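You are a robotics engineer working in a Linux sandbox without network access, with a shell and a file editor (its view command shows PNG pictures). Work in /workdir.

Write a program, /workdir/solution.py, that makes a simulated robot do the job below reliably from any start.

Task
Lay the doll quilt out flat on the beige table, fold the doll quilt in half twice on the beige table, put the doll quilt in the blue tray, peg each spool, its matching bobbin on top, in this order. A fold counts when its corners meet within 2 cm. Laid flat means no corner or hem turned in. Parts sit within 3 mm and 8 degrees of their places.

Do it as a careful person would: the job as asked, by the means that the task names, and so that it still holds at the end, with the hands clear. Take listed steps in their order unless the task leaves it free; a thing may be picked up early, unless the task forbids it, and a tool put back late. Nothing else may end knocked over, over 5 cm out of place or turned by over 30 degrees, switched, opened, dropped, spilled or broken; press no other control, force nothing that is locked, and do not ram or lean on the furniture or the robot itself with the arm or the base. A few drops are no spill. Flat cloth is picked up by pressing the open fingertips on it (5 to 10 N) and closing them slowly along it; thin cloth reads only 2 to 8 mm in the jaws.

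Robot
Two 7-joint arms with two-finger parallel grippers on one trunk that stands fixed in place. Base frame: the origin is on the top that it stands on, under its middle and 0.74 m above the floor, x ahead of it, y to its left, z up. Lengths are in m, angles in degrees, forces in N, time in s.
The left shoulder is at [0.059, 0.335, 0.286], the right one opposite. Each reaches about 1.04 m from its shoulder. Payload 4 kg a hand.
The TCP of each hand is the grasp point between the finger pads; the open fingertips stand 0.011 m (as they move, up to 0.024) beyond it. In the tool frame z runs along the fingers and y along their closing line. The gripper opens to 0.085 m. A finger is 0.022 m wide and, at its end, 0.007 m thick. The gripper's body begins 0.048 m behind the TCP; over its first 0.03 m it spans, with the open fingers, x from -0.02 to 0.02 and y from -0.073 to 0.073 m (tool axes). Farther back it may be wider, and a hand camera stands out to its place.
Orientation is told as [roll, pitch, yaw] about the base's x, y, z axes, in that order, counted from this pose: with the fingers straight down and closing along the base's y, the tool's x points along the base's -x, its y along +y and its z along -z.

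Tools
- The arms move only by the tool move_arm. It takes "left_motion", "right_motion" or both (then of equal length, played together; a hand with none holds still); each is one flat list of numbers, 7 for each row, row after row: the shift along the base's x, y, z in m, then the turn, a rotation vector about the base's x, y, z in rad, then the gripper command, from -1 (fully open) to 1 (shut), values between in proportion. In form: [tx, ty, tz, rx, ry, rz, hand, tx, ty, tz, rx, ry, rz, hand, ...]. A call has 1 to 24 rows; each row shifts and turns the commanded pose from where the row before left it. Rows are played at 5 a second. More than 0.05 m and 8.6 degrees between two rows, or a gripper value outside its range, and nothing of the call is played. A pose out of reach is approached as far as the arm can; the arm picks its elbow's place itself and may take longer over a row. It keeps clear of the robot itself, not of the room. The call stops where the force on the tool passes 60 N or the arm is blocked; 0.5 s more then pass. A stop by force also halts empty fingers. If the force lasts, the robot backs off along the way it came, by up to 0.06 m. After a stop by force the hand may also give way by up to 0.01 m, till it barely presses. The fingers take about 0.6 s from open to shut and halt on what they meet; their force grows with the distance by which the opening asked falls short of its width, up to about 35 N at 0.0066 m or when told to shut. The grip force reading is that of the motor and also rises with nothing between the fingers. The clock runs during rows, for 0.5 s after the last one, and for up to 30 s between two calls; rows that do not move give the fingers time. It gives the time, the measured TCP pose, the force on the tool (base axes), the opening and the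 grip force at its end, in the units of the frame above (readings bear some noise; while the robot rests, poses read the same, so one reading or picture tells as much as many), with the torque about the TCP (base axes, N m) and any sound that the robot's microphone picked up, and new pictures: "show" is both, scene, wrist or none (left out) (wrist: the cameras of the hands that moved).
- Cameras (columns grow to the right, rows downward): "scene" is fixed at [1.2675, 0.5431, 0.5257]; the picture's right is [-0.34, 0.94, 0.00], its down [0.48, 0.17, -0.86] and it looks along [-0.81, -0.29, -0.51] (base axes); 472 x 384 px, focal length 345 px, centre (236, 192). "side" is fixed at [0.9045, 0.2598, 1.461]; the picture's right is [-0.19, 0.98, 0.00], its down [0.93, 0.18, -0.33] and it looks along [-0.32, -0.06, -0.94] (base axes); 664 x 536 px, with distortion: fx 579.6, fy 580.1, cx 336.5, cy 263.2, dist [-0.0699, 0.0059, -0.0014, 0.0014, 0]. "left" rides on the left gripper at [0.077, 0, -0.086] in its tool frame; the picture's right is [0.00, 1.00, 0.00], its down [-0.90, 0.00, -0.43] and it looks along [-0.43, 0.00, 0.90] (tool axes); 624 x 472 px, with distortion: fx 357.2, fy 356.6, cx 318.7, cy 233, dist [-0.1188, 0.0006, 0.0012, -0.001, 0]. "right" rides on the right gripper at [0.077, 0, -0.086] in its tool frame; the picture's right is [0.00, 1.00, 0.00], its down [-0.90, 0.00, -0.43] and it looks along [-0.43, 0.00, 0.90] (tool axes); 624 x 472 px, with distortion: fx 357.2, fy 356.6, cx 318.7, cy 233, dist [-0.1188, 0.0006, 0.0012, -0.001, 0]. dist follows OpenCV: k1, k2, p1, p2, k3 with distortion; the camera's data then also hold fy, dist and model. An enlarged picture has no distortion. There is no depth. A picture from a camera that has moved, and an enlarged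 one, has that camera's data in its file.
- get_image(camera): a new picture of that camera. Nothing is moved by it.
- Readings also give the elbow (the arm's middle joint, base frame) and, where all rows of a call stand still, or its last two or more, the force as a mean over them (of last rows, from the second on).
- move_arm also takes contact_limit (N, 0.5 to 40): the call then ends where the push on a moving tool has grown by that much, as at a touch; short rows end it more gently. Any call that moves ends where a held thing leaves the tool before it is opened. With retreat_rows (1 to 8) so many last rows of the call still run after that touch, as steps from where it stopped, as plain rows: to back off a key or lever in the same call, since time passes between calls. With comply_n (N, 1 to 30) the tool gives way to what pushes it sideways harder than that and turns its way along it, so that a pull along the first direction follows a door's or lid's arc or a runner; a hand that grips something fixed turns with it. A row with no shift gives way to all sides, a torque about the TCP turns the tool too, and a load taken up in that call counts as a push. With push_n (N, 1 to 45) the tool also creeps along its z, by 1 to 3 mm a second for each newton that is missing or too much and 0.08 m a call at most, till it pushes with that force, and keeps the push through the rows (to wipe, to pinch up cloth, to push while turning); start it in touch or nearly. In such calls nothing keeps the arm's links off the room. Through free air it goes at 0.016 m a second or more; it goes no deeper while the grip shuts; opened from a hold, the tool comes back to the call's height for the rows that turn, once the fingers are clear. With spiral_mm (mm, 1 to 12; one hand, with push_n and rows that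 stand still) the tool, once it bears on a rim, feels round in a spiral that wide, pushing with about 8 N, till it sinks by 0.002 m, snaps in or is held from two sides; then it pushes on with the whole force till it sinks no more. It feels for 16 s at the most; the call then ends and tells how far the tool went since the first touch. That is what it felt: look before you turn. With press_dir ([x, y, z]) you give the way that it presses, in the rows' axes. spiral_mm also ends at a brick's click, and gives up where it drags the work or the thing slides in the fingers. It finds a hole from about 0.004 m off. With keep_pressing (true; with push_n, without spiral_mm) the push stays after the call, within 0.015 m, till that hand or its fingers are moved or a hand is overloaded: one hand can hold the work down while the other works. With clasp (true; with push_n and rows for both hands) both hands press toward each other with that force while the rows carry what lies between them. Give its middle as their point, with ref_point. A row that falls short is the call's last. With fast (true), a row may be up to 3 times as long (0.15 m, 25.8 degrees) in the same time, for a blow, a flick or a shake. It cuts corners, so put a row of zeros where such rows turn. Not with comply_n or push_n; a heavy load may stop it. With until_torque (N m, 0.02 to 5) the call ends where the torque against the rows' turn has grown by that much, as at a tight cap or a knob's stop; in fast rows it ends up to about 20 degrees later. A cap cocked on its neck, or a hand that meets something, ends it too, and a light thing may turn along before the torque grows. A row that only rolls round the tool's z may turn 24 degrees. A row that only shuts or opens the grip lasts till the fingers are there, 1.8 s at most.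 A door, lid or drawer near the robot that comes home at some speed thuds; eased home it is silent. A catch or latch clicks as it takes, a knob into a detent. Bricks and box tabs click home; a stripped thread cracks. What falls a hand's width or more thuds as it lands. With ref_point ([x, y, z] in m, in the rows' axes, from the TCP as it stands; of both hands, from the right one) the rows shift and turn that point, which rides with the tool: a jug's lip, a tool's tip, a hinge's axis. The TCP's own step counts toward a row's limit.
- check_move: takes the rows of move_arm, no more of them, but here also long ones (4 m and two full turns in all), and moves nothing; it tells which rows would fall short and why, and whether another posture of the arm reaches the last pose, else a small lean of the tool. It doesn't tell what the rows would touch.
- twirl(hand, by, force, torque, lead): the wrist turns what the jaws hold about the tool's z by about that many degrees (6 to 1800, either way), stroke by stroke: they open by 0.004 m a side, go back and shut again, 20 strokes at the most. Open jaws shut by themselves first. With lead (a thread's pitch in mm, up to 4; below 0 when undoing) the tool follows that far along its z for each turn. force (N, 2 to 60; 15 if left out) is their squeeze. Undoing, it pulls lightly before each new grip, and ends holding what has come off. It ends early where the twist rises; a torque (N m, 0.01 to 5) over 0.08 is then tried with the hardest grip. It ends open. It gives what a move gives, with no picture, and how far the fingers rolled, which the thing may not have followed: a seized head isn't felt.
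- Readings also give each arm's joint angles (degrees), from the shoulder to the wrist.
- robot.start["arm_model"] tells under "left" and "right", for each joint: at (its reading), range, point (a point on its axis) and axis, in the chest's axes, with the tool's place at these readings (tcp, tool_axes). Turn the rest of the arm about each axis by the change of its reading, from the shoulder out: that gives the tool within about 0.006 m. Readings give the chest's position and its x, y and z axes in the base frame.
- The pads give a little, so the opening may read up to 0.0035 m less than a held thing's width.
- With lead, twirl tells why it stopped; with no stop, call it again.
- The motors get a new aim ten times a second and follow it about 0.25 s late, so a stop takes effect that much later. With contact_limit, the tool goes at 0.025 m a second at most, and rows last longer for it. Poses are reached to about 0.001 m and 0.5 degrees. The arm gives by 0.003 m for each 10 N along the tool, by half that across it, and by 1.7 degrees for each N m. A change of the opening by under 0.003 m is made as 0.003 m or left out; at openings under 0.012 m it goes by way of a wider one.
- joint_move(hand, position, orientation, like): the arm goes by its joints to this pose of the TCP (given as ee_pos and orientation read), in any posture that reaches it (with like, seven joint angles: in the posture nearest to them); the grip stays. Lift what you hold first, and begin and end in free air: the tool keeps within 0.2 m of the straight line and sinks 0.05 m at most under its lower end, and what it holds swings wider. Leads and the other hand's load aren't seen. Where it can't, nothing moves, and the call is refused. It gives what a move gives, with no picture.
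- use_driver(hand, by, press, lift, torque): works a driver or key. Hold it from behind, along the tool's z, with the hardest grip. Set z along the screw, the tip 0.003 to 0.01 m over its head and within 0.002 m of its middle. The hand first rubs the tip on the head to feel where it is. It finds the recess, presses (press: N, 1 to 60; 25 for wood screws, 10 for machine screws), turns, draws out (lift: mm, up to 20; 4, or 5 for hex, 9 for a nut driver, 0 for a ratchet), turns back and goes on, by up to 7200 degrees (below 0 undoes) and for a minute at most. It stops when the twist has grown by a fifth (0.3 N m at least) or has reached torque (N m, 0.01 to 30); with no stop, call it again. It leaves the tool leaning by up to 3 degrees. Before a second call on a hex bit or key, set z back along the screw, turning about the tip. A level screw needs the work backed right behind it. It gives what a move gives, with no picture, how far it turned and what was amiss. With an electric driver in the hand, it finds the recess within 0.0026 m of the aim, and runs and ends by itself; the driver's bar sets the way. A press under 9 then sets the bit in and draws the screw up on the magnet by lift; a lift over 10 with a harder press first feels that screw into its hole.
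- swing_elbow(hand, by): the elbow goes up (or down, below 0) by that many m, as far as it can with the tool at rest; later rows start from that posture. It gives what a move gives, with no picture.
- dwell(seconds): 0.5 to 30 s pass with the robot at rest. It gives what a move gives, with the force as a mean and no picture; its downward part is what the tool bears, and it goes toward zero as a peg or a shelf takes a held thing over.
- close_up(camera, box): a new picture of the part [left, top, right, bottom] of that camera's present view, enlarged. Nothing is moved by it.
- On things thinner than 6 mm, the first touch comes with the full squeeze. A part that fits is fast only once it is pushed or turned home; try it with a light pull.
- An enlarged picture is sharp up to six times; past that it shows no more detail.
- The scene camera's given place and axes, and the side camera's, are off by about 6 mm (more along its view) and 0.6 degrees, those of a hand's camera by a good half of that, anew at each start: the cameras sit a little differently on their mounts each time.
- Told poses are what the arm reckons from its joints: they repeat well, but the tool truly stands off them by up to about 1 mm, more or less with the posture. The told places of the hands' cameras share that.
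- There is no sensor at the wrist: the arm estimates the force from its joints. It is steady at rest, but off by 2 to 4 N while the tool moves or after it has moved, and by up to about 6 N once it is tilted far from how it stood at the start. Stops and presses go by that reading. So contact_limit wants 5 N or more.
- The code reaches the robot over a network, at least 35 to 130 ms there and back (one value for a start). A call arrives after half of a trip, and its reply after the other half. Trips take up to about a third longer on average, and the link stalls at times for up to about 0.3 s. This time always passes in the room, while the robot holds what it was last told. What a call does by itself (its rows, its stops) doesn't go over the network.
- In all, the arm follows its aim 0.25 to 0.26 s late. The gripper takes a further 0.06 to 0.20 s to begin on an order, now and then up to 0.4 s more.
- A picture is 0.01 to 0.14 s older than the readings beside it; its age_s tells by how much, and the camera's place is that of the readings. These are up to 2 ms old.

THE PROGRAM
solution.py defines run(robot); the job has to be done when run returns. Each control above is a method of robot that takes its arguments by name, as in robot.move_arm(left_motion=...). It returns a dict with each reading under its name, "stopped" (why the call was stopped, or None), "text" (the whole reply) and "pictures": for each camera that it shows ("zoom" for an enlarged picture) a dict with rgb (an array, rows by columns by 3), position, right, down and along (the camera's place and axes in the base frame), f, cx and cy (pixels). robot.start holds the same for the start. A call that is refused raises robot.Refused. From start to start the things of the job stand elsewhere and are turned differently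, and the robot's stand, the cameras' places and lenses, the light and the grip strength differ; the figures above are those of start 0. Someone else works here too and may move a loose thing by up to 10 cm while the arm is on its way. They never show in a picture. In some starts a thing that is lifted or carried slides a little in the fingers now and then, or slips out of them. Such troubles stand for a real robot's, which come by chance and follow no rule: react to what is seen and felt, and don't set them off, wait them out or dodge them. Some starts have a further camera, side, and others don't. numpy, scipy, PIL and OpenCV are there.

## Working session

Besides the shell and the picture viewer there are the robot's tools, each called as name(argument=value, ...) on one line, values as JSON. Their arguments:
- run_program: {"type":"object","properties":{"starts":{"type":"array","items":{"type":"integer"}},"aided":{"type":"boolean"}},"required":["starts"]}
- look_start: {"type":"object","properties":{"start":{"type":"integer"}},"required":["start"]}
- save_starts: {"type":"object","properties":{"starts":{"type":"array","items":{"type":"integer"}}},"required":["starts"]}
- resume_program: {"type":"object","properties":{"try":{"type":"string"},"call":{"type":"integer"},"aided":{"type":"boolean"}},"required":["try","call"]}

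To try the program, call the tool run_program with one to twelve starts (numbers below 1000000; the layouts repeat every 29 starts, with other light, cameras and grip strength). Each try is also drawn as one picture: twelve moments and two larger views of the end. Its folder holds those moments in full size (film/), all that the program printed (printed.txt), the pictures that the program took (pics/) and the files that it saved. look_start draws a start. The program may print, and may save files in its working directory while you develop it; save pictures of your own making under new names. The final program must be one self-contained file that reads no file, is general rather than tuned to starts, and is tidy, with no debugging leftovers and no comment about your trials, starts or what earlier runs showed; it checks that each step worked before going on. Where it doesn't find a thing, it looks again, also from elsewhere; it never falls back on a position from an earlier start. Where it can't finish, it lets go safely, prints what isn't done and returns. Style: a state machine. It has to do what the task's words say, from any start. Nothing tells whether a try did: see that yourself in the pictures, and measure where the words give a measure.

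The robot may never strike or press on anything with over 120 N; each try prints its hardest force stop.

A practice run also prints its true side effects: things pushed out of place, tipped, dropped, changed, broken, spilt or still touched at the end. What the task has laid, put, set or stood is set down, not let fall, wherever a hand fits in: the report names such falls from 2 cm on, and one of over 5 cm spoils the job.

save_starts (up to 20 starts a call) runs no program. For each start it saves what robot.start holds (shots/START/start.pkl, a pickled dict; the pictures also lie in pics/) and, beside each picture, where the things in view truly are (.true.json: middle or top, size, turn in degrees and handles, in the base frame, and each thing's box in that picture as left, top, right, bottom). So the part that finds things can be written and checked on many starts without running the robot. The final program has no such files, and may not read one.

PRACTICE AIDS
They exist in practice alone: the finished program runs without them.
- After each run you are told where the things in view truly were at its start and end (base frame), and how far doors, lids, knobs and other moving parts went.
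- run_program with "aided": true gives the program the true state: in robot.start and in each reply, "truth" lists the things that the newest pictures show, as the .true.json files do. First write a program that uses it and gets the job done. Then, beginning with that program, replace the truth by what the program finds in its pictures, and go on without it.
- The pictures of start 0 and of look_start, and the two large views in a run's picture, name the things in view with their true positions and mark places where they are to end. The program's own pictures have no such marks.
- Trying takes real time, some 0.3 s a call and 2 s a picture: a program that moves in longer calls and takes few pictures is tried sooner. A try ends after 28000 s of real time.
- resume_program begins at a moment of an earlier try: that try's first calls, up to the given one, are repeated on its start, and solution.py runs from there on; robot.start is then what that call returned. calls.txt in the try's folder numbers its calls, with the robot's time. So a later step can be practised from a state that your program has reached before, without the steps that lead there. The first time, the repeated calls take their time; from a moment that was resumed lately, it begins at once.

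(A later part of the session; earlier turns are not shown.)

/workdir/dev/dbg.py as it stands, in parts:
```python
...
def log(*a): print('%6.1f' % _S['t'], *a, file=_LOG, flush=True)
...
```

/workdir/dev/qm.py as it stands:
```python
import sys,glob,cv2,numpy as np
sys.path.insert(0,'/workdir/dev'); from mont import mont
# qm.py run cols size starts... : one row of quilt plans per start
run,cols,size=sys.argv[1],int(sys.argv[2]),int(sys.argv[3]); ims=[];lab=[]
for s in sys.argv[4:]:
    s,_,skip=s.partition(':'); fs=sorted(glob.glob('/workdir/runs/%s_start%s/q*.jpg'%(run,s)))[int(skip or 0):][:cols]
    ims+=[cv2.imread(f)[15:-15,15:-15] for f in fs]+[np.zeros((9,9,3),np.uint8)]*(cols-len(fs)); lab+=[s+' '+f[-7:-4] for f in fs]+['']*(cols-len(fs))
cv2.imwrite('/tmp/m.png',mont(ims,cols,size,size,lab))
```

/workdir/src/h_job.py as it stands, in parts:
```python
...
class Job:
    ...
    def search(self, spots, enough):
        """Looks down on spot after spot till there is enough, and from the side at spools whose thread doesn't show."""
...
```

View /tmp/m.png

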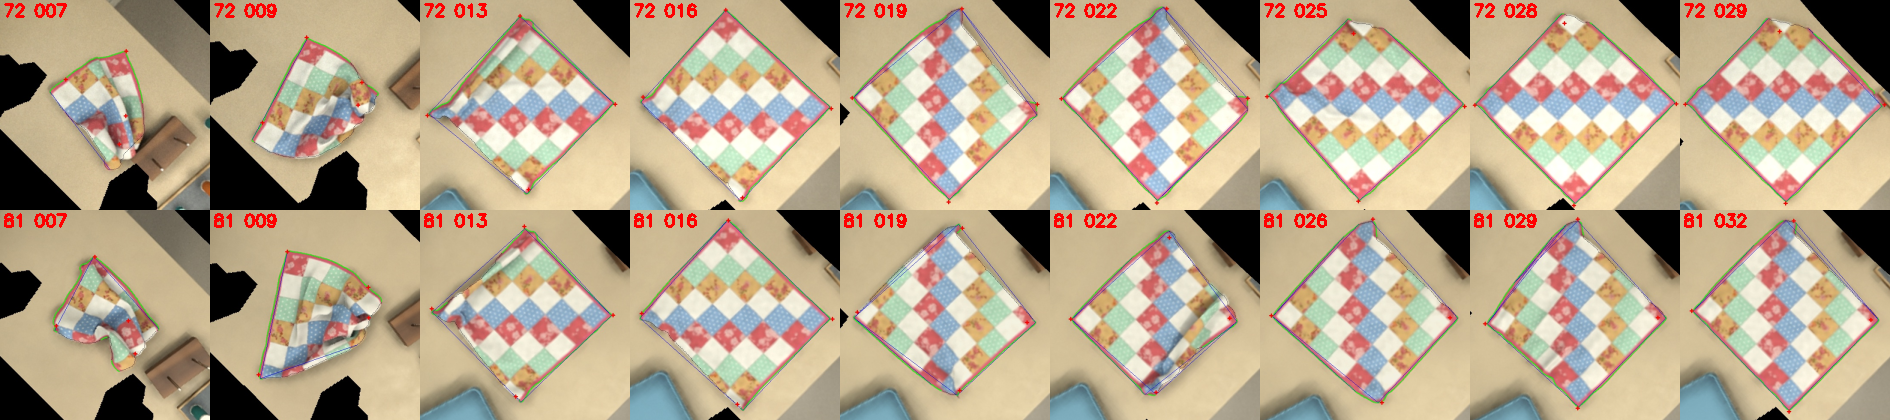

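```bash
cd /workdir && grep -vE "^(left|right|chest|time)" runs/083_start97/log.txt | cut -c1-300 | sed -n 36,60p; sed -n '/54.8    SHORT/,+22p' runs/083_start97/log.txt | cut -c1-200; cat runs/083_start97/calls.txt | sed -n 18,30p; for s in 53 94 78 79; do echo "--- $s"; grep -E "curls|== FOLD|== STOW|ridge|closing|TAKE|shut" runs/083_start$s/log.txt | cut -c1-200 | head -0;  awk '/== FOLD_ONCE/{f=1} f{print} /== STOW/{if(f)exit}' runs/083_start$s/log.txt | grep -v "pic\|drift\|mount\|straighten" | cut -c1-210; grep curls runs/083_start$s/log.txt | cut -c1-160 | head -4; done
```

```text
  54.8    SHORT left [0.5292 0.3495 0.1701] [ 4.44000e-01  3.54000e-01  1.00000e-01  1.77029e+02 -6.99100e+00
  3.63000e-01] [-23.7, 39.5, -37.4, 85.3, 23.7, 70.7, -15.0] time_s: 54.8
  54.8 MISHAP the left hand falls short
  54.8 == FLATTEN  real 140 calls 23 j3 [-37.4, 41.6] elbow v 0.101
  55.8    SHORT left [0.522  0.3803 0.1838] [  0.46   0.53   0.25 225.     0.     0.  ] [-27.1, 36.4, -35.7, 86.8, 21.9, 69.6, -17.7] time_s: 55.8
  55.8 MISHAP the left hand falls short
  55.8 == FLATTEN  real 141 calls 24 j3 [-35.7, 41.6] elbow v 0.122
  56.5    SHORT left [0.5222 0.3799 0.1836] [  0.46   0.53   0.25 225.    -0.     0.  ] [-27.0, 36.4, -35.7, 86.8, 21.9, 69.7, -17.7] time_s: 56.5
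  56.5 MISHAP the left hand falls short
  56.5 == FLATTEN  real 142 calls 25 j3 [-35.7, 41.6] elbow v 0.121
  57.4    SHORT left [0.5221 0.3798 0.1836] [  0.46   0.53   0.25 225.     0.    -0.  ] [-27.1, 36.4, -35.7, 86.8, 21.9, 69.7, -17.7] time_s: 57.4
  57.4 MISHAP the left hand falls short
  57.4 == FLATTEN  real 143 calls 26 j3 [-35.7, 41.6] elbow v 0.121
  58.2    SHORT left [0.5222 0.3799 0.1836] [  0.46   0.53   0.25 225.     0.     0.  ] [-27.0, 36.4, -35.7, 86.8, 21.9, 69.7, -17.7] time_s: 58.2
  58.2 MISHAP the left hand falls short
  58.2 == FLATTEN  real 145 calls 27 j3 [-35.7, 41.6] elbow v 0.121
  59.0    SHORT left [0.5222 0.3799 0.1836] [  0.46   0.53   0.25 225.     0.    -0.  ] [-27.1, 36.4, -35.7, 86.8, 21.9, 69.7, -17.7] time_s: 59.0
  59.0 MISHAP the left hand falls short
  59.0 == FLATTEN  real 146 calls 28 j3 [-35.7, 41.6] elbow v 0.121
  59.8    SHORT left [0.5221 0.3799 0.1836] [  0.46   0.53   0.25 225.     0.    -0.  ] [-27.1, 36.4, -35.7, 86.8, 21.9, 69.7, -17.7] time_s: 59.8
  59.8 MISHAP the left hand falls short
  59.8 == FLATTEN  real 148 calls 29 j3 [-35.7, 41.6] elbow v 0.121
  60.6    SHORT left [0.5222 0.3799 0.1836] [  0.46   0.53   0.25 225.     0.    -0.  ] [-27.1, 36.4, -35.7, 86.8, 21.9, 69.7, -17.7] time_s: 60.6
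  60.6 MISHAP the left hand falls short
  60.6 == FLATTEN  real 149 calls 30 j3 [-35.7, 41.6] elbow v 0.121
  54.8    SHORT left [0.5292 0.3495 0.1701] [ 4.44000e-01  3.54000e-01  1.00000e-01  1.77029e+02 -6.99100e+00
  3.63000e-01] [-23.7, 39.5, -37.4, 85.3, 23.7, 70.7, -15.0] time_s: 54.8
left_ee_pos: [0.5292, 0.3495, 0.1701]
left_orientation: [-0.2, -6.9, 177.0]
left_ft_force: [1.5, -2.2, 1.4]
left_moment: [0.29, 0.21, -0.04]
left_finger_gap: 0.05
left_finger_force: 0.1
left_joint angles: [-23.7, 39.5, -37.4, 85.3, 23.7, 70.7, -15.0]
left_elbow: [0.2999, 0.443, 0.613]
right_ee_pos: [0.232, 0.3103, 0.1759]
right_orientation: [7.7, 27.5, -166.6]
right_ft_force: [-0.2, -
  54.8 MISHAP the left hand falls short
  54.8 == FLATTEN  real 140 calls 23 j3 [-37.4, 41.6] elbow v 0.101
  55.8    SHORT left [0.522  0.3803 0.1838] [  0.46   0.53   0.25 225.     0.     0.  ] [-27.1, 36.4, -35.7, 86.8, 21.9, 69.6, -17.7] time_s: 55.8
left_ee_pos: [0.522, 0.3803, 0.1838]
left_orientation: [-1.0, -5.4, -175.2]
left_ft_force: [1.0, -1.1, 0.8]
left_moment: [0.16, 0.18, -0.08]
left_finger_gap: 0.0848
left_finger_force: 0.1
left_joint angles: [-27.1, 36.4, -35.7, 86.8, 21.9, 69.6, -17.7]
18 38.9 s get_image
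19 41.6 s move_arm
20 46.6 s joint_move
21 46.7 s get_image
22 53.9 s move_arm
23 54.8 s move_arm
24 55.8 s move_arm
25 56.5 s move_arm
26 57.4 s move_arm
27 58.2 s move_arm
28 59.0 s move_arm
29 59.8 s move_arm
30 60.6 s move_arm
--- 53
 267.0 == FOLD_ONCE  real 767 calls 159 j3 [12.0, -14.9] elbow v 0.126
 274.0    touch gaps [0.0502, 0.0502] R [436.0, -305.0] 23 Q [(603, -323, 1), (275, -319, 8), (258, 5, 1), (588, 12, 4)] open 0.98 top 0.010 pair 330 all 476
 275.9    ridge gaps [0.022, 0.022] R [437.0, -306.0] 26 Q [(592, -323, 1), (290, -322, 8), (271, 8, 1), (573, 13, 4)] open 0.91 top 0.022 pair 302 all 461
 282.9    closed gaps [0.0015, 0.0019] R [436.0, -306.0] 28 Q [(588, -325, 1), (317, -315, 8), (282, 13, 1), (552, 5, 4)] open 0.82 top 0.021 pair 271 all 456
 289.2    carried gaps [0.0015, 0.0019] R [234.0, -415.0] 34 Q [(380, -441, 1), (371, -429, 1), (380, -95, 4), (372, -122, 3)] open 0.48 top 0.024 pair 28 all 346
 292.8    released gaps [0.0505, 0.0505] R [234.0, -429.0] 200 Q [(385, -438, 1), (375, -429, 1), (380, -95, 4), (373, -122, 4)] open 0.49 top 0.027 pair 29 all 344
 292.8 == FOLD_TWICE  real 837 calls 170 j3 [-17.9, 7.3] elbow v 0.134
 300.3 quilt area 0.479 flat False box [0.1657 0.3444] 43.2 hem 0.66 Q [(385, -438, 1), (375, -429, 1), (380, -95, 4), (373, -122, 4)] open 0.49 top 0.027 pair 29 all 344
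 308.0    touch gaps [0.0851, 0.0851] R [305.0, -358.0] 13 Q [(385, -439, 1), (376, -429, 1), (380, -95, 4), (373, -122, 4)] open 0.49 top 0.027 pair 29 all 344
 309.9    slid gaps [0.0851, 0.0851] R [303.0, -423.0] 13 Q [(385, -499, -12), (373, -484, -13), (380, -158, 4), (371, -185, 4)] open 0.50 top 0.028 pair 29 all 342
 313.2 TAKE lean 0 toward -0.9 lane 0.304 corners [[385.0, -161.0], [228.0, -159.0], [221.0, -495.0], [381.0, -501.0]] Q [(384, -499, -12), (373, -484, -13), (380, -158, 4), (371, -185, 4)] open 0.50 top 0.027 
 318.7    under gaps [0.0851, 0.0851] R [322.0, -466.0] 10 Q [(384, -499, -12), (373, -484, -13), (380, -158, 4), (371, -185, 4)] open 0.50 top 0.027 pair 29 all 341
 324.3    shut gaps [0.0851, 0.0019] R [322.0, -491.0] 30 Q [(382, -499, 20), (368, -490, 4), (380, -158, 4), (371, -185, 4)] open 0.49 top 0.029 pair 29 all 342
 324.3 TURN goal [ 0.3257 -0.1829]
 329.5    swung gaps [0.0851, 0.0019] R [325.0, -165.0] 34 Q [(387, -166, 25), (370, -182, 34), (375, -139, 3), (364, -161, 4)] open 0.26 top 0.034 pair 25 all 53
 330.6    open gaps [0.0851, 0.0258] R [325.0, -175.0] 44 Q [(385, -165, 24), (373, -182, 34), (375, -139, 3), (366, -161, 4)] open 0.26 top 0.034 pair 23 all 53
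 332.6    out gaps [0.0851, 0.0258] R [326.0, -134.0] 114 Q [(385, -163, 18), (371, -179, 33), (375, -139, 3), (366, -161, 4)] open 0.26 top 0.033 pair 26 all 50
 332.6 == STOW  real 963 calls 189 j3 [19.5, 5.8] elbow v 0.110
 192.6 curls [ 0.0041 -0.0016] Q [(584, -361, 1), (255, -356, 10), (234, -40, 1), (554, -30, 5)] open 0.96 top 0.014 pair 329 all 474
 206.6 curls [ 0.0041 -0.0016 -0.0013  0.0089] Q [(583, -361, 1), (253, -359, 8), (234, -40, 1), (554, -30, 5)] open 0.97 top 0.014 pair 330 all 474
 245.7 curls [ 0.0016 -0.001 ] Q [(603, -322, 1), (275, -319, 8), (257, 6, 1), (587, 13, 4)] open 0.98 top 0.010 pair 330 all 476
 260.4 curls [ 0.0016 -0.001  -0.0011  0.0077] Q [(603, -323, 1), (275, -319, 8), (258, 5, 1), (588, 12, 4)] open 0.98 top 0.010 pair 330 all 476
--- 94
 187.8 == FOLD_ONCE  real 560 calls 116 j3 [10.4, 14.1] elbow v 0.129
 196.3    touch gaps [0.0503, 0.05] R [437.0, -334.0] 22 Q [(604, -351, 1), (276, -351, 3), (273, -17, 3), (603, -18, 2)] open 0.98 top 0.007 pair 330 all 470
 198.2    ridge gaps [0.0219, 0.0207] R [437.0, -334.0] 26 Q [(593, -353, 1), (290, -349, 3), (287, -14, 2), (590, -16, 3)] open 0.90 top 0.017 pair 303 all 457
 205.6    closed gaps [0.002, 0.002] R [436.0, -334.0] 30 Q [(588, -354, 1), (288, -345, 3), (293, -11, 2), (585, -17, 2)] open 0.90 top 0.020 pair 300 all 452
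 212.1    carried gaps [0.002, 0.002] R [291.0, -418.0] 34 Q [(443, -433, 1), (441, -418, 1), (414, -84, 1), (433, -98, 2)] open 0.48 top 0.024 pair 23 all 351
 215.6    released gaps [0.0496, 0.0503] R [291.0, -429.0] 200 Q [(442, -431, 1), (440, -414, 1), (412, -81, 1), (432, -95, 2)] open 0.49 top 0.030 pair 24 all 351
 215.6 == FOLD_TWICE  real 664 calls 127 j3 [-13.3, 41.8] elbow v 0.141
 221.6 quilt area 0.480 flat False box [0.1647 0.3445] 44.8 hem 0.67 Q [(442, -431, 1), (440, -414, 1), (412, -81, 1), (432, -95, 2)] open 0.49 top 0.030 pair 24 all 351
 229.6    touch gaps [0.0852, 0.0852] R [361.0, -353.0] 13 Q [(443, -430, 1), (440, -414, 1), (412, -81, 1), (432, -95, 2)] open 0.49 top 0.030 pair 24 all 350
 231.5    slid gaps [0.0852, 0.0852] R [361.0, -422.0] 12 Q [(442, -489, -5), (441, -474, 1), (416, -139, 1), (438, -155, 3)] open 0.49 top 0.032 pair 26 all 350
 234.9 TAKE lean 3 toward -1.4 lane 0.361 corners [[441.0, -145.0], [293.0, -146.0], [277.0, -486.0], [440.0, -489.0]] Q [(441, -489, -5), (441, -474, 1), (416, -140, 1), (438, -155, 3)] open 0.49 top 0.032 pai
 240.1    under gaps [0.0852, 0.0852] R [380.0, -467.0] 10 Q [(441, -489, -5), (441, -474, 1), (416, -140, 1), (438, -155, 3)] open 0.49 top 0.032 pair 27 all 350
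 245.6    shut gaps [0.0852, 0.0015] R [378.0, -492.0] 30 Q [(439, -491, 9), (439, -474, 1), (416, -140, 1), (438, -155, 3)] open 0.49 top 0.032 pair 27 all 352
 245.6 TURN goal [ 0.3802 -0.1522]
 250.7    swung gaps [0.0852, 0.0015] R [381.0, -135.0] 36 Q [(442, -142, 14), (476, -366, 2), (416, -136, 1), (435, -142, 3)] open 0.33 top 0.032 pair 226 all 238
 251.9    open gaps [0.0852, 0.0257] R [380.0, -144.0] 44 Q [(441, -142, 12), (476, -366, 2), (416, -136, 1), (434, -141, 3)] open 0.33 top 0.031 pair 226 all 238
 253.8    out gaps [0.0852, 0.0257] R [381.0, -104.0] 114 Q [(439, -139, 3), (476, -366, 2), (416, -136, 1), (434, -141, 2)] open 0.33 top 0.031 pair 229 all 238
 253.8 == STOW  real 788 calls 146 j3 [21.0, 40.4] elbow v 0.107
 109.6 curls [-0.0002  0.0014] Q [(597, -395, 1), (264, -389, 3), (274, -59, 5), (592, -62, 2)] open 0.96 top 0.012 pair 332 all 466
 124.3 curls [-0.0002  0.0014 -0.0024  0.0026] Q [(596, -394, 1), (264, -390, 3), (274, -59, 5), (592, -62, 2)] open 0.96 top 0.012 pair 332 all 465
 163.5 curls [-0.0005  0.0016] Q [(604, -352, 1), (276, -351, 3), (273, -17, 3), (603, -18, 2)] open 0.98 top 0.007 pair 330 all 471
 178.0 curls [-0.0005  0.0016 -0.0019  0.0034] Q [(604, -351, 1), (276, -351, 3), (273, -17, 3), (603, -18, 2)] open 0.98 top 0.007 pair 330 all 470
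--- 78
 192.0 == FOLD_ONCE  real 592 calls 101 j3 [9.1, -7.9] elbow v 0.132
 200.0    touch gaps [0.0505, 0.05] R [438.0, -290.0] 22 Q [(604, -304, 1), (274, -305, 3), (264, 28, 1), (595, 26, 10)] open 0.99 top 0.010 pair 331 all 475
 202.6    ridge gaps [0.0224, 0.0227] R [440.0, -290.0] 25 Q [(593, -303, 1), (292, -308, 3), (275, 26, 1), (580, 27, 10)] open 0.92 top 0.018 pair 305 all 458
 209.0    closed gaps [0.0019, 0.0019] R [437.0, -290.0] 27 Q [(589, -306, 1), (287, -304, 3), (283, 31, 1), (579, 26, 10)] open 0.91 top 0.018 pair 302 all 456
 215.4    carried gaps [0.0019, 0.0019] R [238.0, -418.0] 34 Q [(389, -440, 2), (387, -432, 1), (384, -97, 1), (385, -109, 12)] open 0.48 top 0.025 pair 16 all 343
 219.1    released gaps [0.0497, 0.0505] R [237.0, -429.0] 201 Q [(389, -440, 2), (387, -432, 1), (384, -97, 1), (385, -110, 12)] open 0.52 top 0.015 pair 17 all 343
 219.1 == FOLD_TWICE  real 694 calls 112 j3 [-23.3, 11.7] elbow v 0.134
 225.9 quilt area 0.493 flat False box [0.1684 0.3406] 44.2 hem 0.68 Q [(389, -440, 2), (387, -432, 1), (384, -97, 1), (385, -110, 12)] open 0.52 top 0.015 pair 17 all 343
 233.9    touch gaps [0.0853, 0.0853] R [308.0, -364.0] 12 Q [(389, -440, 2), (387, -432, 1), (384, -97, 1), (385, -110, 12)] open 0.51 top 0.015 pair 17 all 343
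 235.8    slid gaps [0.0853, 0.0853] R [307.0, -422.0] 12 Q [(388, -493, -12), (385, -486, -10), (388, -153, 1), (389, -167, 12)] open 0.50 top 0.014 pair 17 all 340
 240.2 TAKE lean 0 toward -1.0 lane 0.307 corners [[393.0, -159.0], [230.0, -158.0], [223.0, -494.0], [389.0, -499.0]] Q [(387, -492, -12), (385, -486, -10), (388, -153, 1), (389, -167, 12)] open 0.50 top 0.014
 245.9    under gaps [0.0853, 0.0853] R [328.0, -466.0] 9 Q [(387, -492, -12), (385, -486, -10), (388, -153, 1), (389, -167, 12)] open 0.50 top 0.014 pair 17 all 339
 252.3    shut gaps [0.0853, 0.0019] R [326.0, -491.0] 29 Q [(386, -492, 15), (383, -487, 6), (388, -153, 1), (389, -167, 12)] open 0.50 top 0.024 pair 17 all 339
 252.3 TURN goal [ 0.3305 -0.1777]
 257.5    swung gaps [0.0853, 0.0019] R [330.0, -161.0] 36 Q [(390, -161, 21), (387, -170, 19), (387, -153, 1), (386, -163, 13)] open 0.26 top 0.029 pair 16 all 25
 258.8    open gaps [0.0853, 0.0259] R [331.0, -169.0] 44 Q [(390, -159, 16), (387, -169, 14), (387, -153, 1), (386, -163, 13)] open 0.26 top 0.028 pair 16 all 21
 260.8    out gaps [0.0853, 0.0259] R [331.0, -130.0] 114 Q [(390, -158, 7), (389, -168, 6), (387, -153, 1), (390, -159, 6)] open 0.26 top 0.028 pair 11 all 16
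 260.8 == STOW  real 793 calls 131 j3 [14.8, 9.0] elbow v 0.120
 169.8 curls [0.0088 0.001 ] Q [(604, -304, 1), (274, -303, 3), (264, 28, 1), (595, 26, 10)] open 0.98 top 0.010 pair 330 all 475
 185.0 curls [ 0.0088  0.001  -0.002   0.0028] Q [(605, -305, 1), (274, -305, 3), (264, 28, 1), (595, 26, 10)] open 0.99 top 0.010 pair 331 all 476
--- 79
 620.8 == FOLD_ONCE  real 1615 calls 346 j3 [13.3, -10.1] elbow v 0.123
 628.7    touch gaps [0.0505, 0.0499] R [439.0, -362.0] 22 Q [(269, -47, 1), (279, -372, 14), (608, -372, 6), (597, -49, 1)] open 0.99 top 0.014 pair 325 all 469
 630.7    ridge gaps [0.0217, 0.0208] R [441.0, -363.0] 25 Q [(284, -45, 2), (294, -373, 14), (595, -373, 7), (585, -46, 1)] open 0.90 top 0.016 pair 301 all 452
 637.3    closed gaps [0.0019, 0.0019] R [440.0, -362.0] 26 Q [(293, -41, 2), (294, -368, 14), (590, -377, 7), (582, -49, 1)] open 0.89 top 0.016 pair 297 all 449
 643.7    carried gaps [0.0019, 0.0019] R [290.0, -416.0] 34 Q [(438, -88, 1), (424, -408, 1), (438, -428, 13), (427, -102, 3)] open 0.48 top 0.025 pair 27 all 340
 647.4    released gaps [0.0496, 0.0505] R [290.0, -428.0] 200 Q [(438, -88, 1), (424, -408, 1), (437, -429, 12), (429, -102, 3)] open 0.51 top 0.016 pair 27 all 340
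 647.4 == FOLD_TWICE  real 1689 calls 357 j3 [-12.0, 10.9] elbow v 0.140
 653.6 quilt area 0.487 flat False box [0.168  0.3429] 43.8 hem 0.68 Q [(438, -88, 1), (424, -408, 1), (437, -429, 12), (429, -102, 3)] open 0.51 top 0.016 pair 27 all 340
 662.7    touch gaps [0.0853, 0.0853] R [362.0, -356.0] 12 Q [(438, -88, 1), (424, -409, 1), (438, -429, 12), (429, -102, 3)] open 0.51 top 0.016 pair 27 all 340
 664.7    slid gaps [0.0853, 0.0856] R [361.0, -421.0] 12 Q [(441, -153, 1), (424, -472, 1), (437, -494, 8), (432, -166, 3)] open 0.52 top 0.015 pair 26 all 341
 669.7 TAKE lean 6 toward -0.9 lane 0.36 corners [[444.0, -158.0], [284.0, -155.0], [278.0, -492.0], [439.0, -498.0]] Q [(441, -153, 1), (424, -473, 1), (437, -494, 8), (432, -166, 3)] open 0.52 top 0.015 pair 
 675.0    under gaps [0.0853, 0.0853] R [378.0, -467.0] 9 Q [(441, -153, 1), (424, -473, 1), (437, -494, 8), (432, -166, 3)] open 0.52 top 0.015 pair 25 all 341
 681.4    shut gaps [0.0853, 0.0019] R [377.0, -492.0] 30 Q [(441, -153, 1), (422, -476, -2), (436, -481, 29), (432, -166, 3)] open 0.50 top 0.029 pair 34 all 329
 681.4 TURN goal [ 0.3833 -0.1748]
 686.5    swung gaps [0.0853, 0.0019] R [384.0, -156.0] 35 Q [(443, -151, 1), (431, -188, 25), (435, -156, 7), (436, -155, 4)] open 0.27 top 0.031 pair 37 all 46
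 687.7    open gaps [0.0853, 0.026] R [383.0, -168.0] 43 Q [(443, -151, 1), (433, -187, 20), (435, -158, 10), (436, -155, 4)] open 0.27 top 0.031 pair 31 all 43
 689.7    out gaps [0.0853, 0.026] R [383.0, -126.0] 115 Q [(443, -151, 1), (431, -182, 18), (440, -157, 2), (438, -155, 2)] open 0.27 top 0.019 pair 31 all 38
 689.7 == STOW  real 1815 calls 376 j3 [22.1, 13.0] elbow v 0.106
 598.8 curls [0.0064 0.    ] Q [(269, -47, 1), (279, -370, 16), (607, -367, 12), (597, -49, 1)] open 0.99 top 0.016 pair 323 all 465
 613.1 curls [0.0064 0.     0.0062 0.0125] Q [(269, -47, 1), (279, -372, 14), (608, -372, 6), (597, -49, 1)] open 0.99 top 0.014 pair 325 all 469
```

```bash
cd /workdir && python3 dev/qm.py 083 8 240 72:8 81:7 79:2; cp /tmp/m.png /tmp/m1.png;  python3 dev/qm.py 083 8 240 72:16 81:15 79:10; cp /tmp/m.png /tmp/m2.png
```

```text
(no output)
```

View /tmp/m1.png

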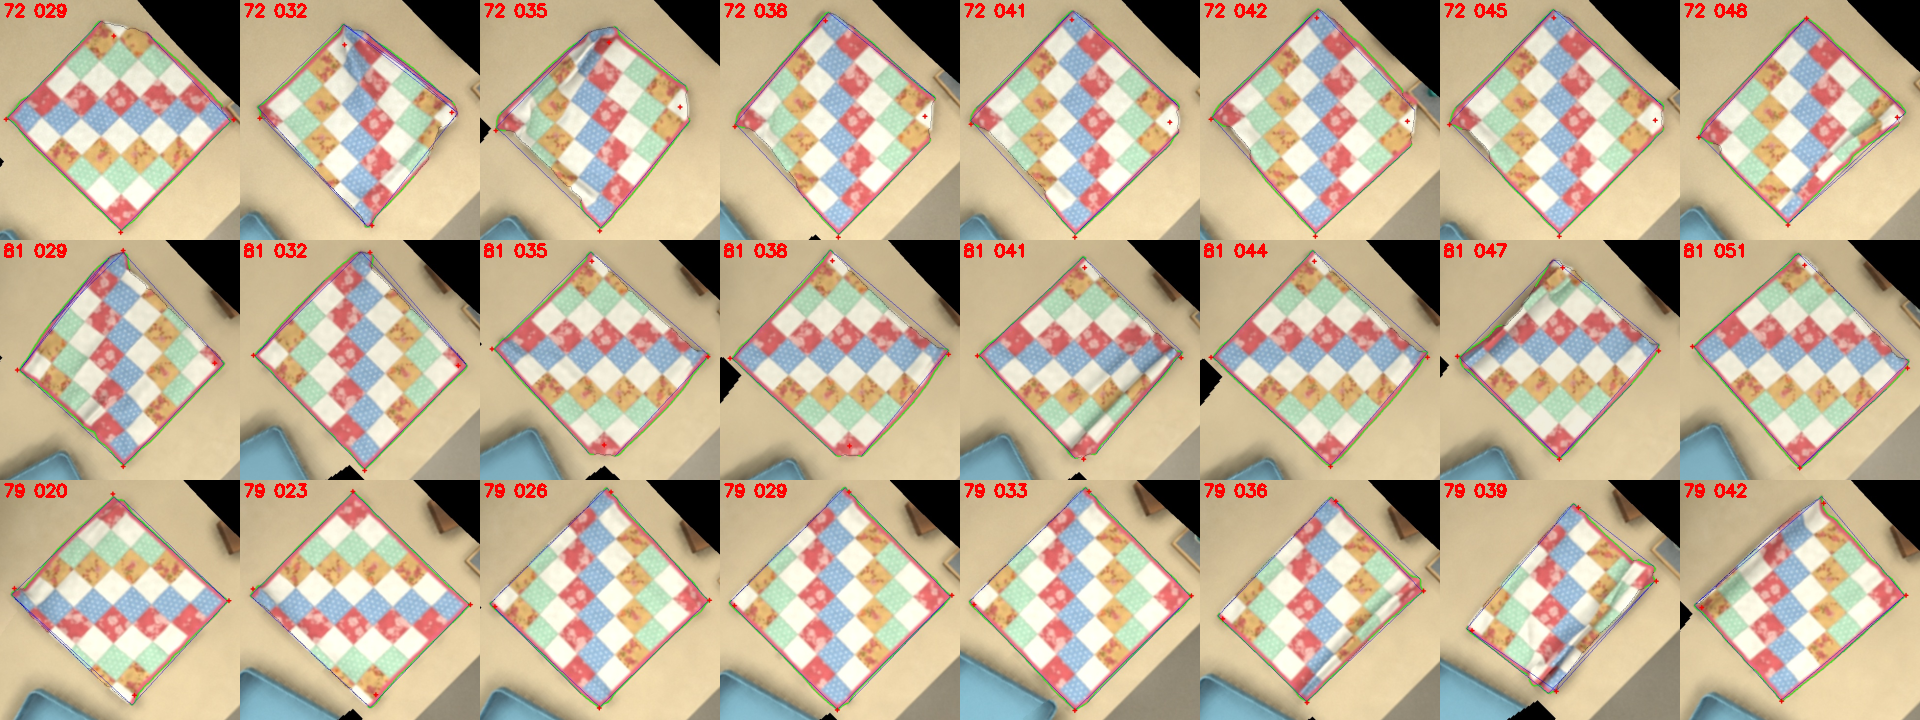

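View /tmp/m2.png

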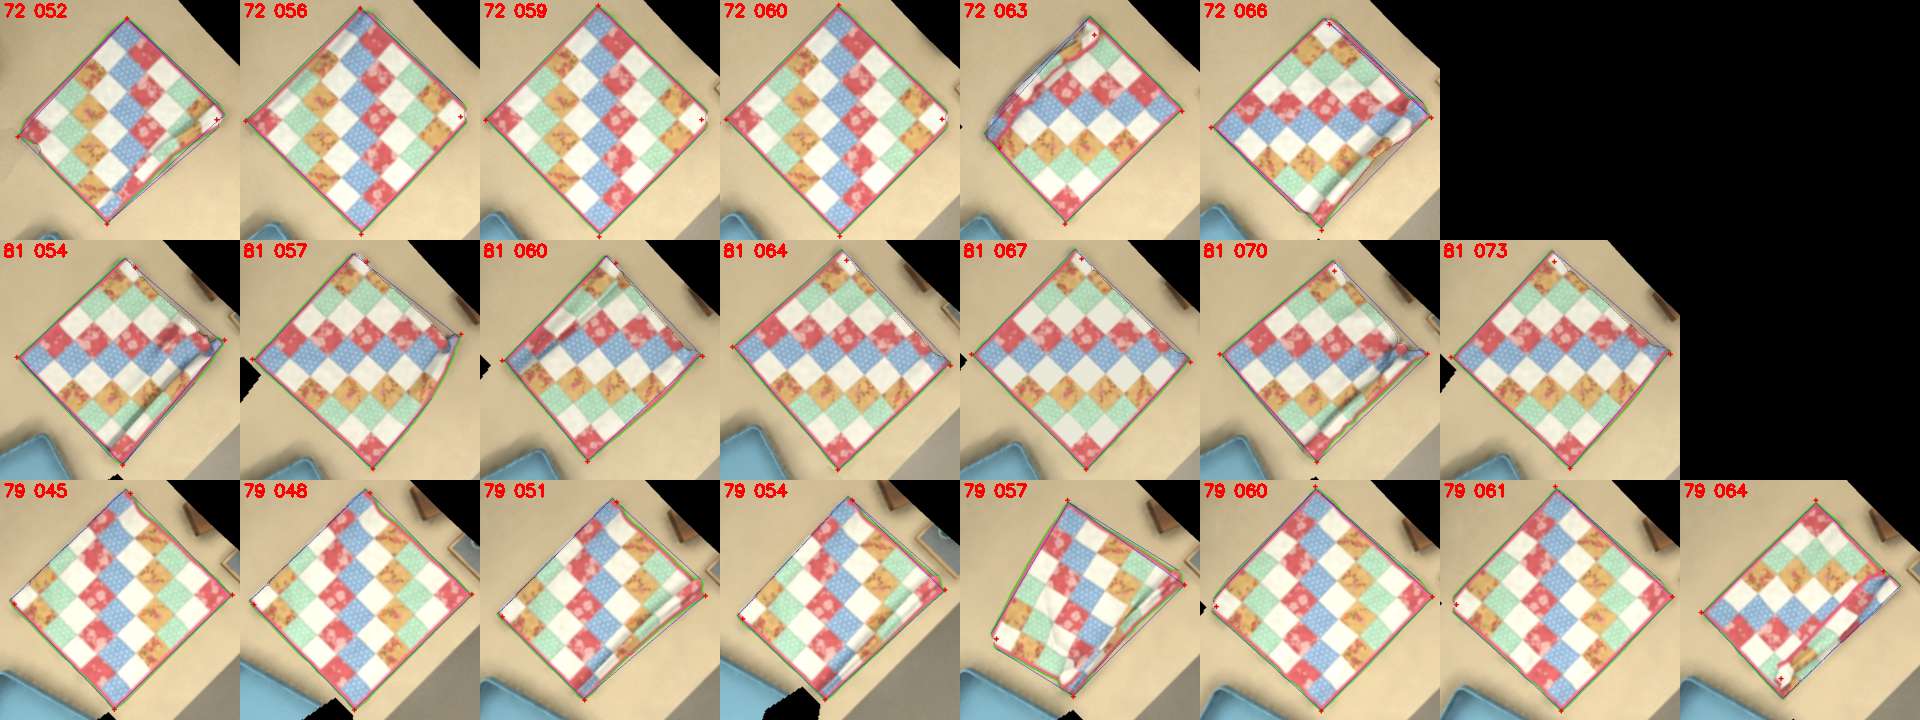

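```bash
cd /workdir && python3 - <<'EOF'
import glob,re
for f in sorted(glob.glob('runs/08[23]_*/log.txt')):
    L=open(f).read().split('\n')
    for i,l in enumerate(L):
        if ' ridge ' in l:
            t=lambda s: float(s.split()[0])
            Q=lambda s: eval(re.search(r'Q (\[.*?\]) open',s).group(1))
            k=next((j for j in range(i+1,i+4) if 'closed' in L[j]),None)
            if k is None: continue
            rel=next(x for x in L[k:] if 'released' in x)
            import numpy as np
            print(f[5:16], 'ridge %.1f'%(t(l)-t(L[i-1])),'close %.1f'%(t(L[k])-t(l)), 'again' if k>i+1 else '', re.search(r'gaps \S+ \S+',l).group(0), re.search(r'\] (\d+) Q',L[i-1]).group(1),re.search(r'\] (\d+) Q',l).group(1),re.search(r'\] (\d+) Q',L[k]).group(1), 'moved',(np.array(Q(L[k]))-Q(l))[:,:2].tolist(), re.search(r'top.*',rel).group(0))
EOF
cat dev/c3.py; grep -n "move_arm" runs/083_start53/calls.txt | sed -n '/^16[0-9]/p'
```

```text
082_start54 ridge 2.8 close 2.1  gaps [0.0224, 0.0218] 23 26 26 moved [[1, 1], [3, 1], [-7, 1], [-4, 2]] top 0.010 pair 4 all 337
082_start56 ridge 1.9 close 6.4  gaps [0.0216, 0.0221] 22 24 24 moved [[-8, -3], [4, 0], [4, 0], [-3, -2]] top 0.013 pair 5 all 337
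082_start58 ridge 1.7 close 10.8  gaps [0.0218, 0.0218] 22 25 26 moved [[2, -1], [3, 0], [-4, 0], [-4, -2]] top 0.013 pair 6 all 337
082_start59 ridge 2.0 close 1.7  gaps [0.0221, 0.0224] 22 25 27 moved [[-8, -2], [-2, 1], [3, 0], [-1, -3]] top 0.010 pair 7 all 339
082_start60 ridge 2.2 close 2.1  gaps [0.0223, 0.0216] 22 26 28 moved [[7, 2], [1, 2], [-5, -1], [-1, -2]] top 0.017 pair 10 all 339
082_start62 ridge 2.0 close 1.9  gaps [0.0216, 0.0221] 23 26 28 moved [[2, 1], [4, 0], [-1, 0], [-3, -1]] top 0.014 pair 10 all 341
082_start63 ridge 2.2 close 6.5  gaps [0.0212, 0.0223] 24 25 26 moved [[-8, -3], [2, 1], [8, 3], [3, -4]] top 0.015 pair 9 all 343
082_start66 ridge 2.0 close 2.0  gaps [0.0224, 0.0221] 23 25 28 moved [[8, -1], [7, 0], [-3, -1], [-5, -1]] top 0.012 pair 11 all 332
082_start69 ridge 2.6 close 1.8  gaps [0.0221, 0.0225] 22 25 26 moved [[-10, -3], [3, 0], [1, -1], [-4, -3]] top 0.011 pair 10 all 340
083_start53 ridge 1.9 close 7.0  gaps [0.022, 0.022] 23 26 28 moved [[-4, -2], [27, 7], [11, 5], [-21, -8]] top 0.027 pair 29 all 344
083_start53 ridge 2.7 close 1.7  gaps [0.0209, 0.0205] 24 26 29 moved [[-5, -1], [-6, 0], [0, 0], [0, 0]] top 0.010 pair 11 all 337
083_start71 ridge 6.4 close 11.3  gaps [0.0215, 0.0213] 22 25 26 moved [[-8, -4], [2, 3], [7, 3], [0, -3]] top 0.015 pair 9 all 340
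083_start73 ridge 1.8 close 2.0  gaps [0.0221, 0.0218] 22 25 27 moved [[-7, -3], [-1, 4], [9, 4], [2, -5]] top 0.016 pair 11 all 340
083_start78 ridge 2.6 close 6.4  gaps [0.0224, 0.0227] 22 25 27 moved [[-4, -3], [-5, 4], [8, 5], [-1, -1]] top 0.015 pair 17 all 343
083_start79 ridge 2.0 close 6.6  gaps [0.0217, 0.0208] 22 25 26 moved [[9, 4], [0, 5], [-5, -4], [-3, -3]] top 0.016 pair 27 all 340
083_start90 ridge 2.5 close 2.0  gaps [0.022, 0.0216] 22 25 26 moved [[-6, -2], [0, 1], [3, 1], [-1, -2]] top 0.010 pair 8 all 338
083_start94 ridge 1.9 close 7.4  gaps [0.0219, 0.0207] 22 26 30 moved [[-5, -1], [-2, 4], [6, 3], [-5, -1]] top 0.030 pair 24 all 351
083_start94 ridge 2.4 close 1.7  gaps [0.0219, 0.0213] 22 25 28 moved [[-4, 0], [-5, 0], [0, 1], [0, 0]] top 0.009 pair 6 all 335
083_start96 ridge 2.3 close 11.6  gaps [0.0224, 0.0216] 23 25 28 moved [[-5, -1], [1, 4], [8, 2], [2, -2]] top 0.016 pair 10 all 337
083_start99 ridge 6.5 close 2.5  gaps [0.0216, 0.0212] 23 26 28 moved [[2, -2], [1, 0], [-4, 0], [-3, 0]] top 0.013 pair 11 all 342

def run(robot):
    job, st = resume(robot, '075_start51@166'); cloth = job.cloth; arms = job.arms
    try:
        _S['state'] = State.FLATTEN; job.moves = ['quarter turn']
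        q = cloth.look()
        log(cloth.spread(q, [e for e in q.edges if abs(e.inward @ U) > 0.8], lengthwise=True))
        q = cloth.look(); cloth.smooth(q); q = cloth.look(); cloth.press_corners(q); q = cloth.look()
        _S['state'] = State.FOLD_ONCE
        cloth.fold_once(q); q = cloth.look(); cloth.fold_twice(q); q = cloth.look()
    except Exception: log(traceback.format_exc())
160:160 271.3 s move_arm
163:163 272.4 s move_arm
164:164 274.0 s move_arm
165:165 275.9 s move_arm
166:166 282.9 s move_arm
167:167 288.2 s move_arm
168:168 289.2 s move_arm
169:169 290.9 s move_arm
```

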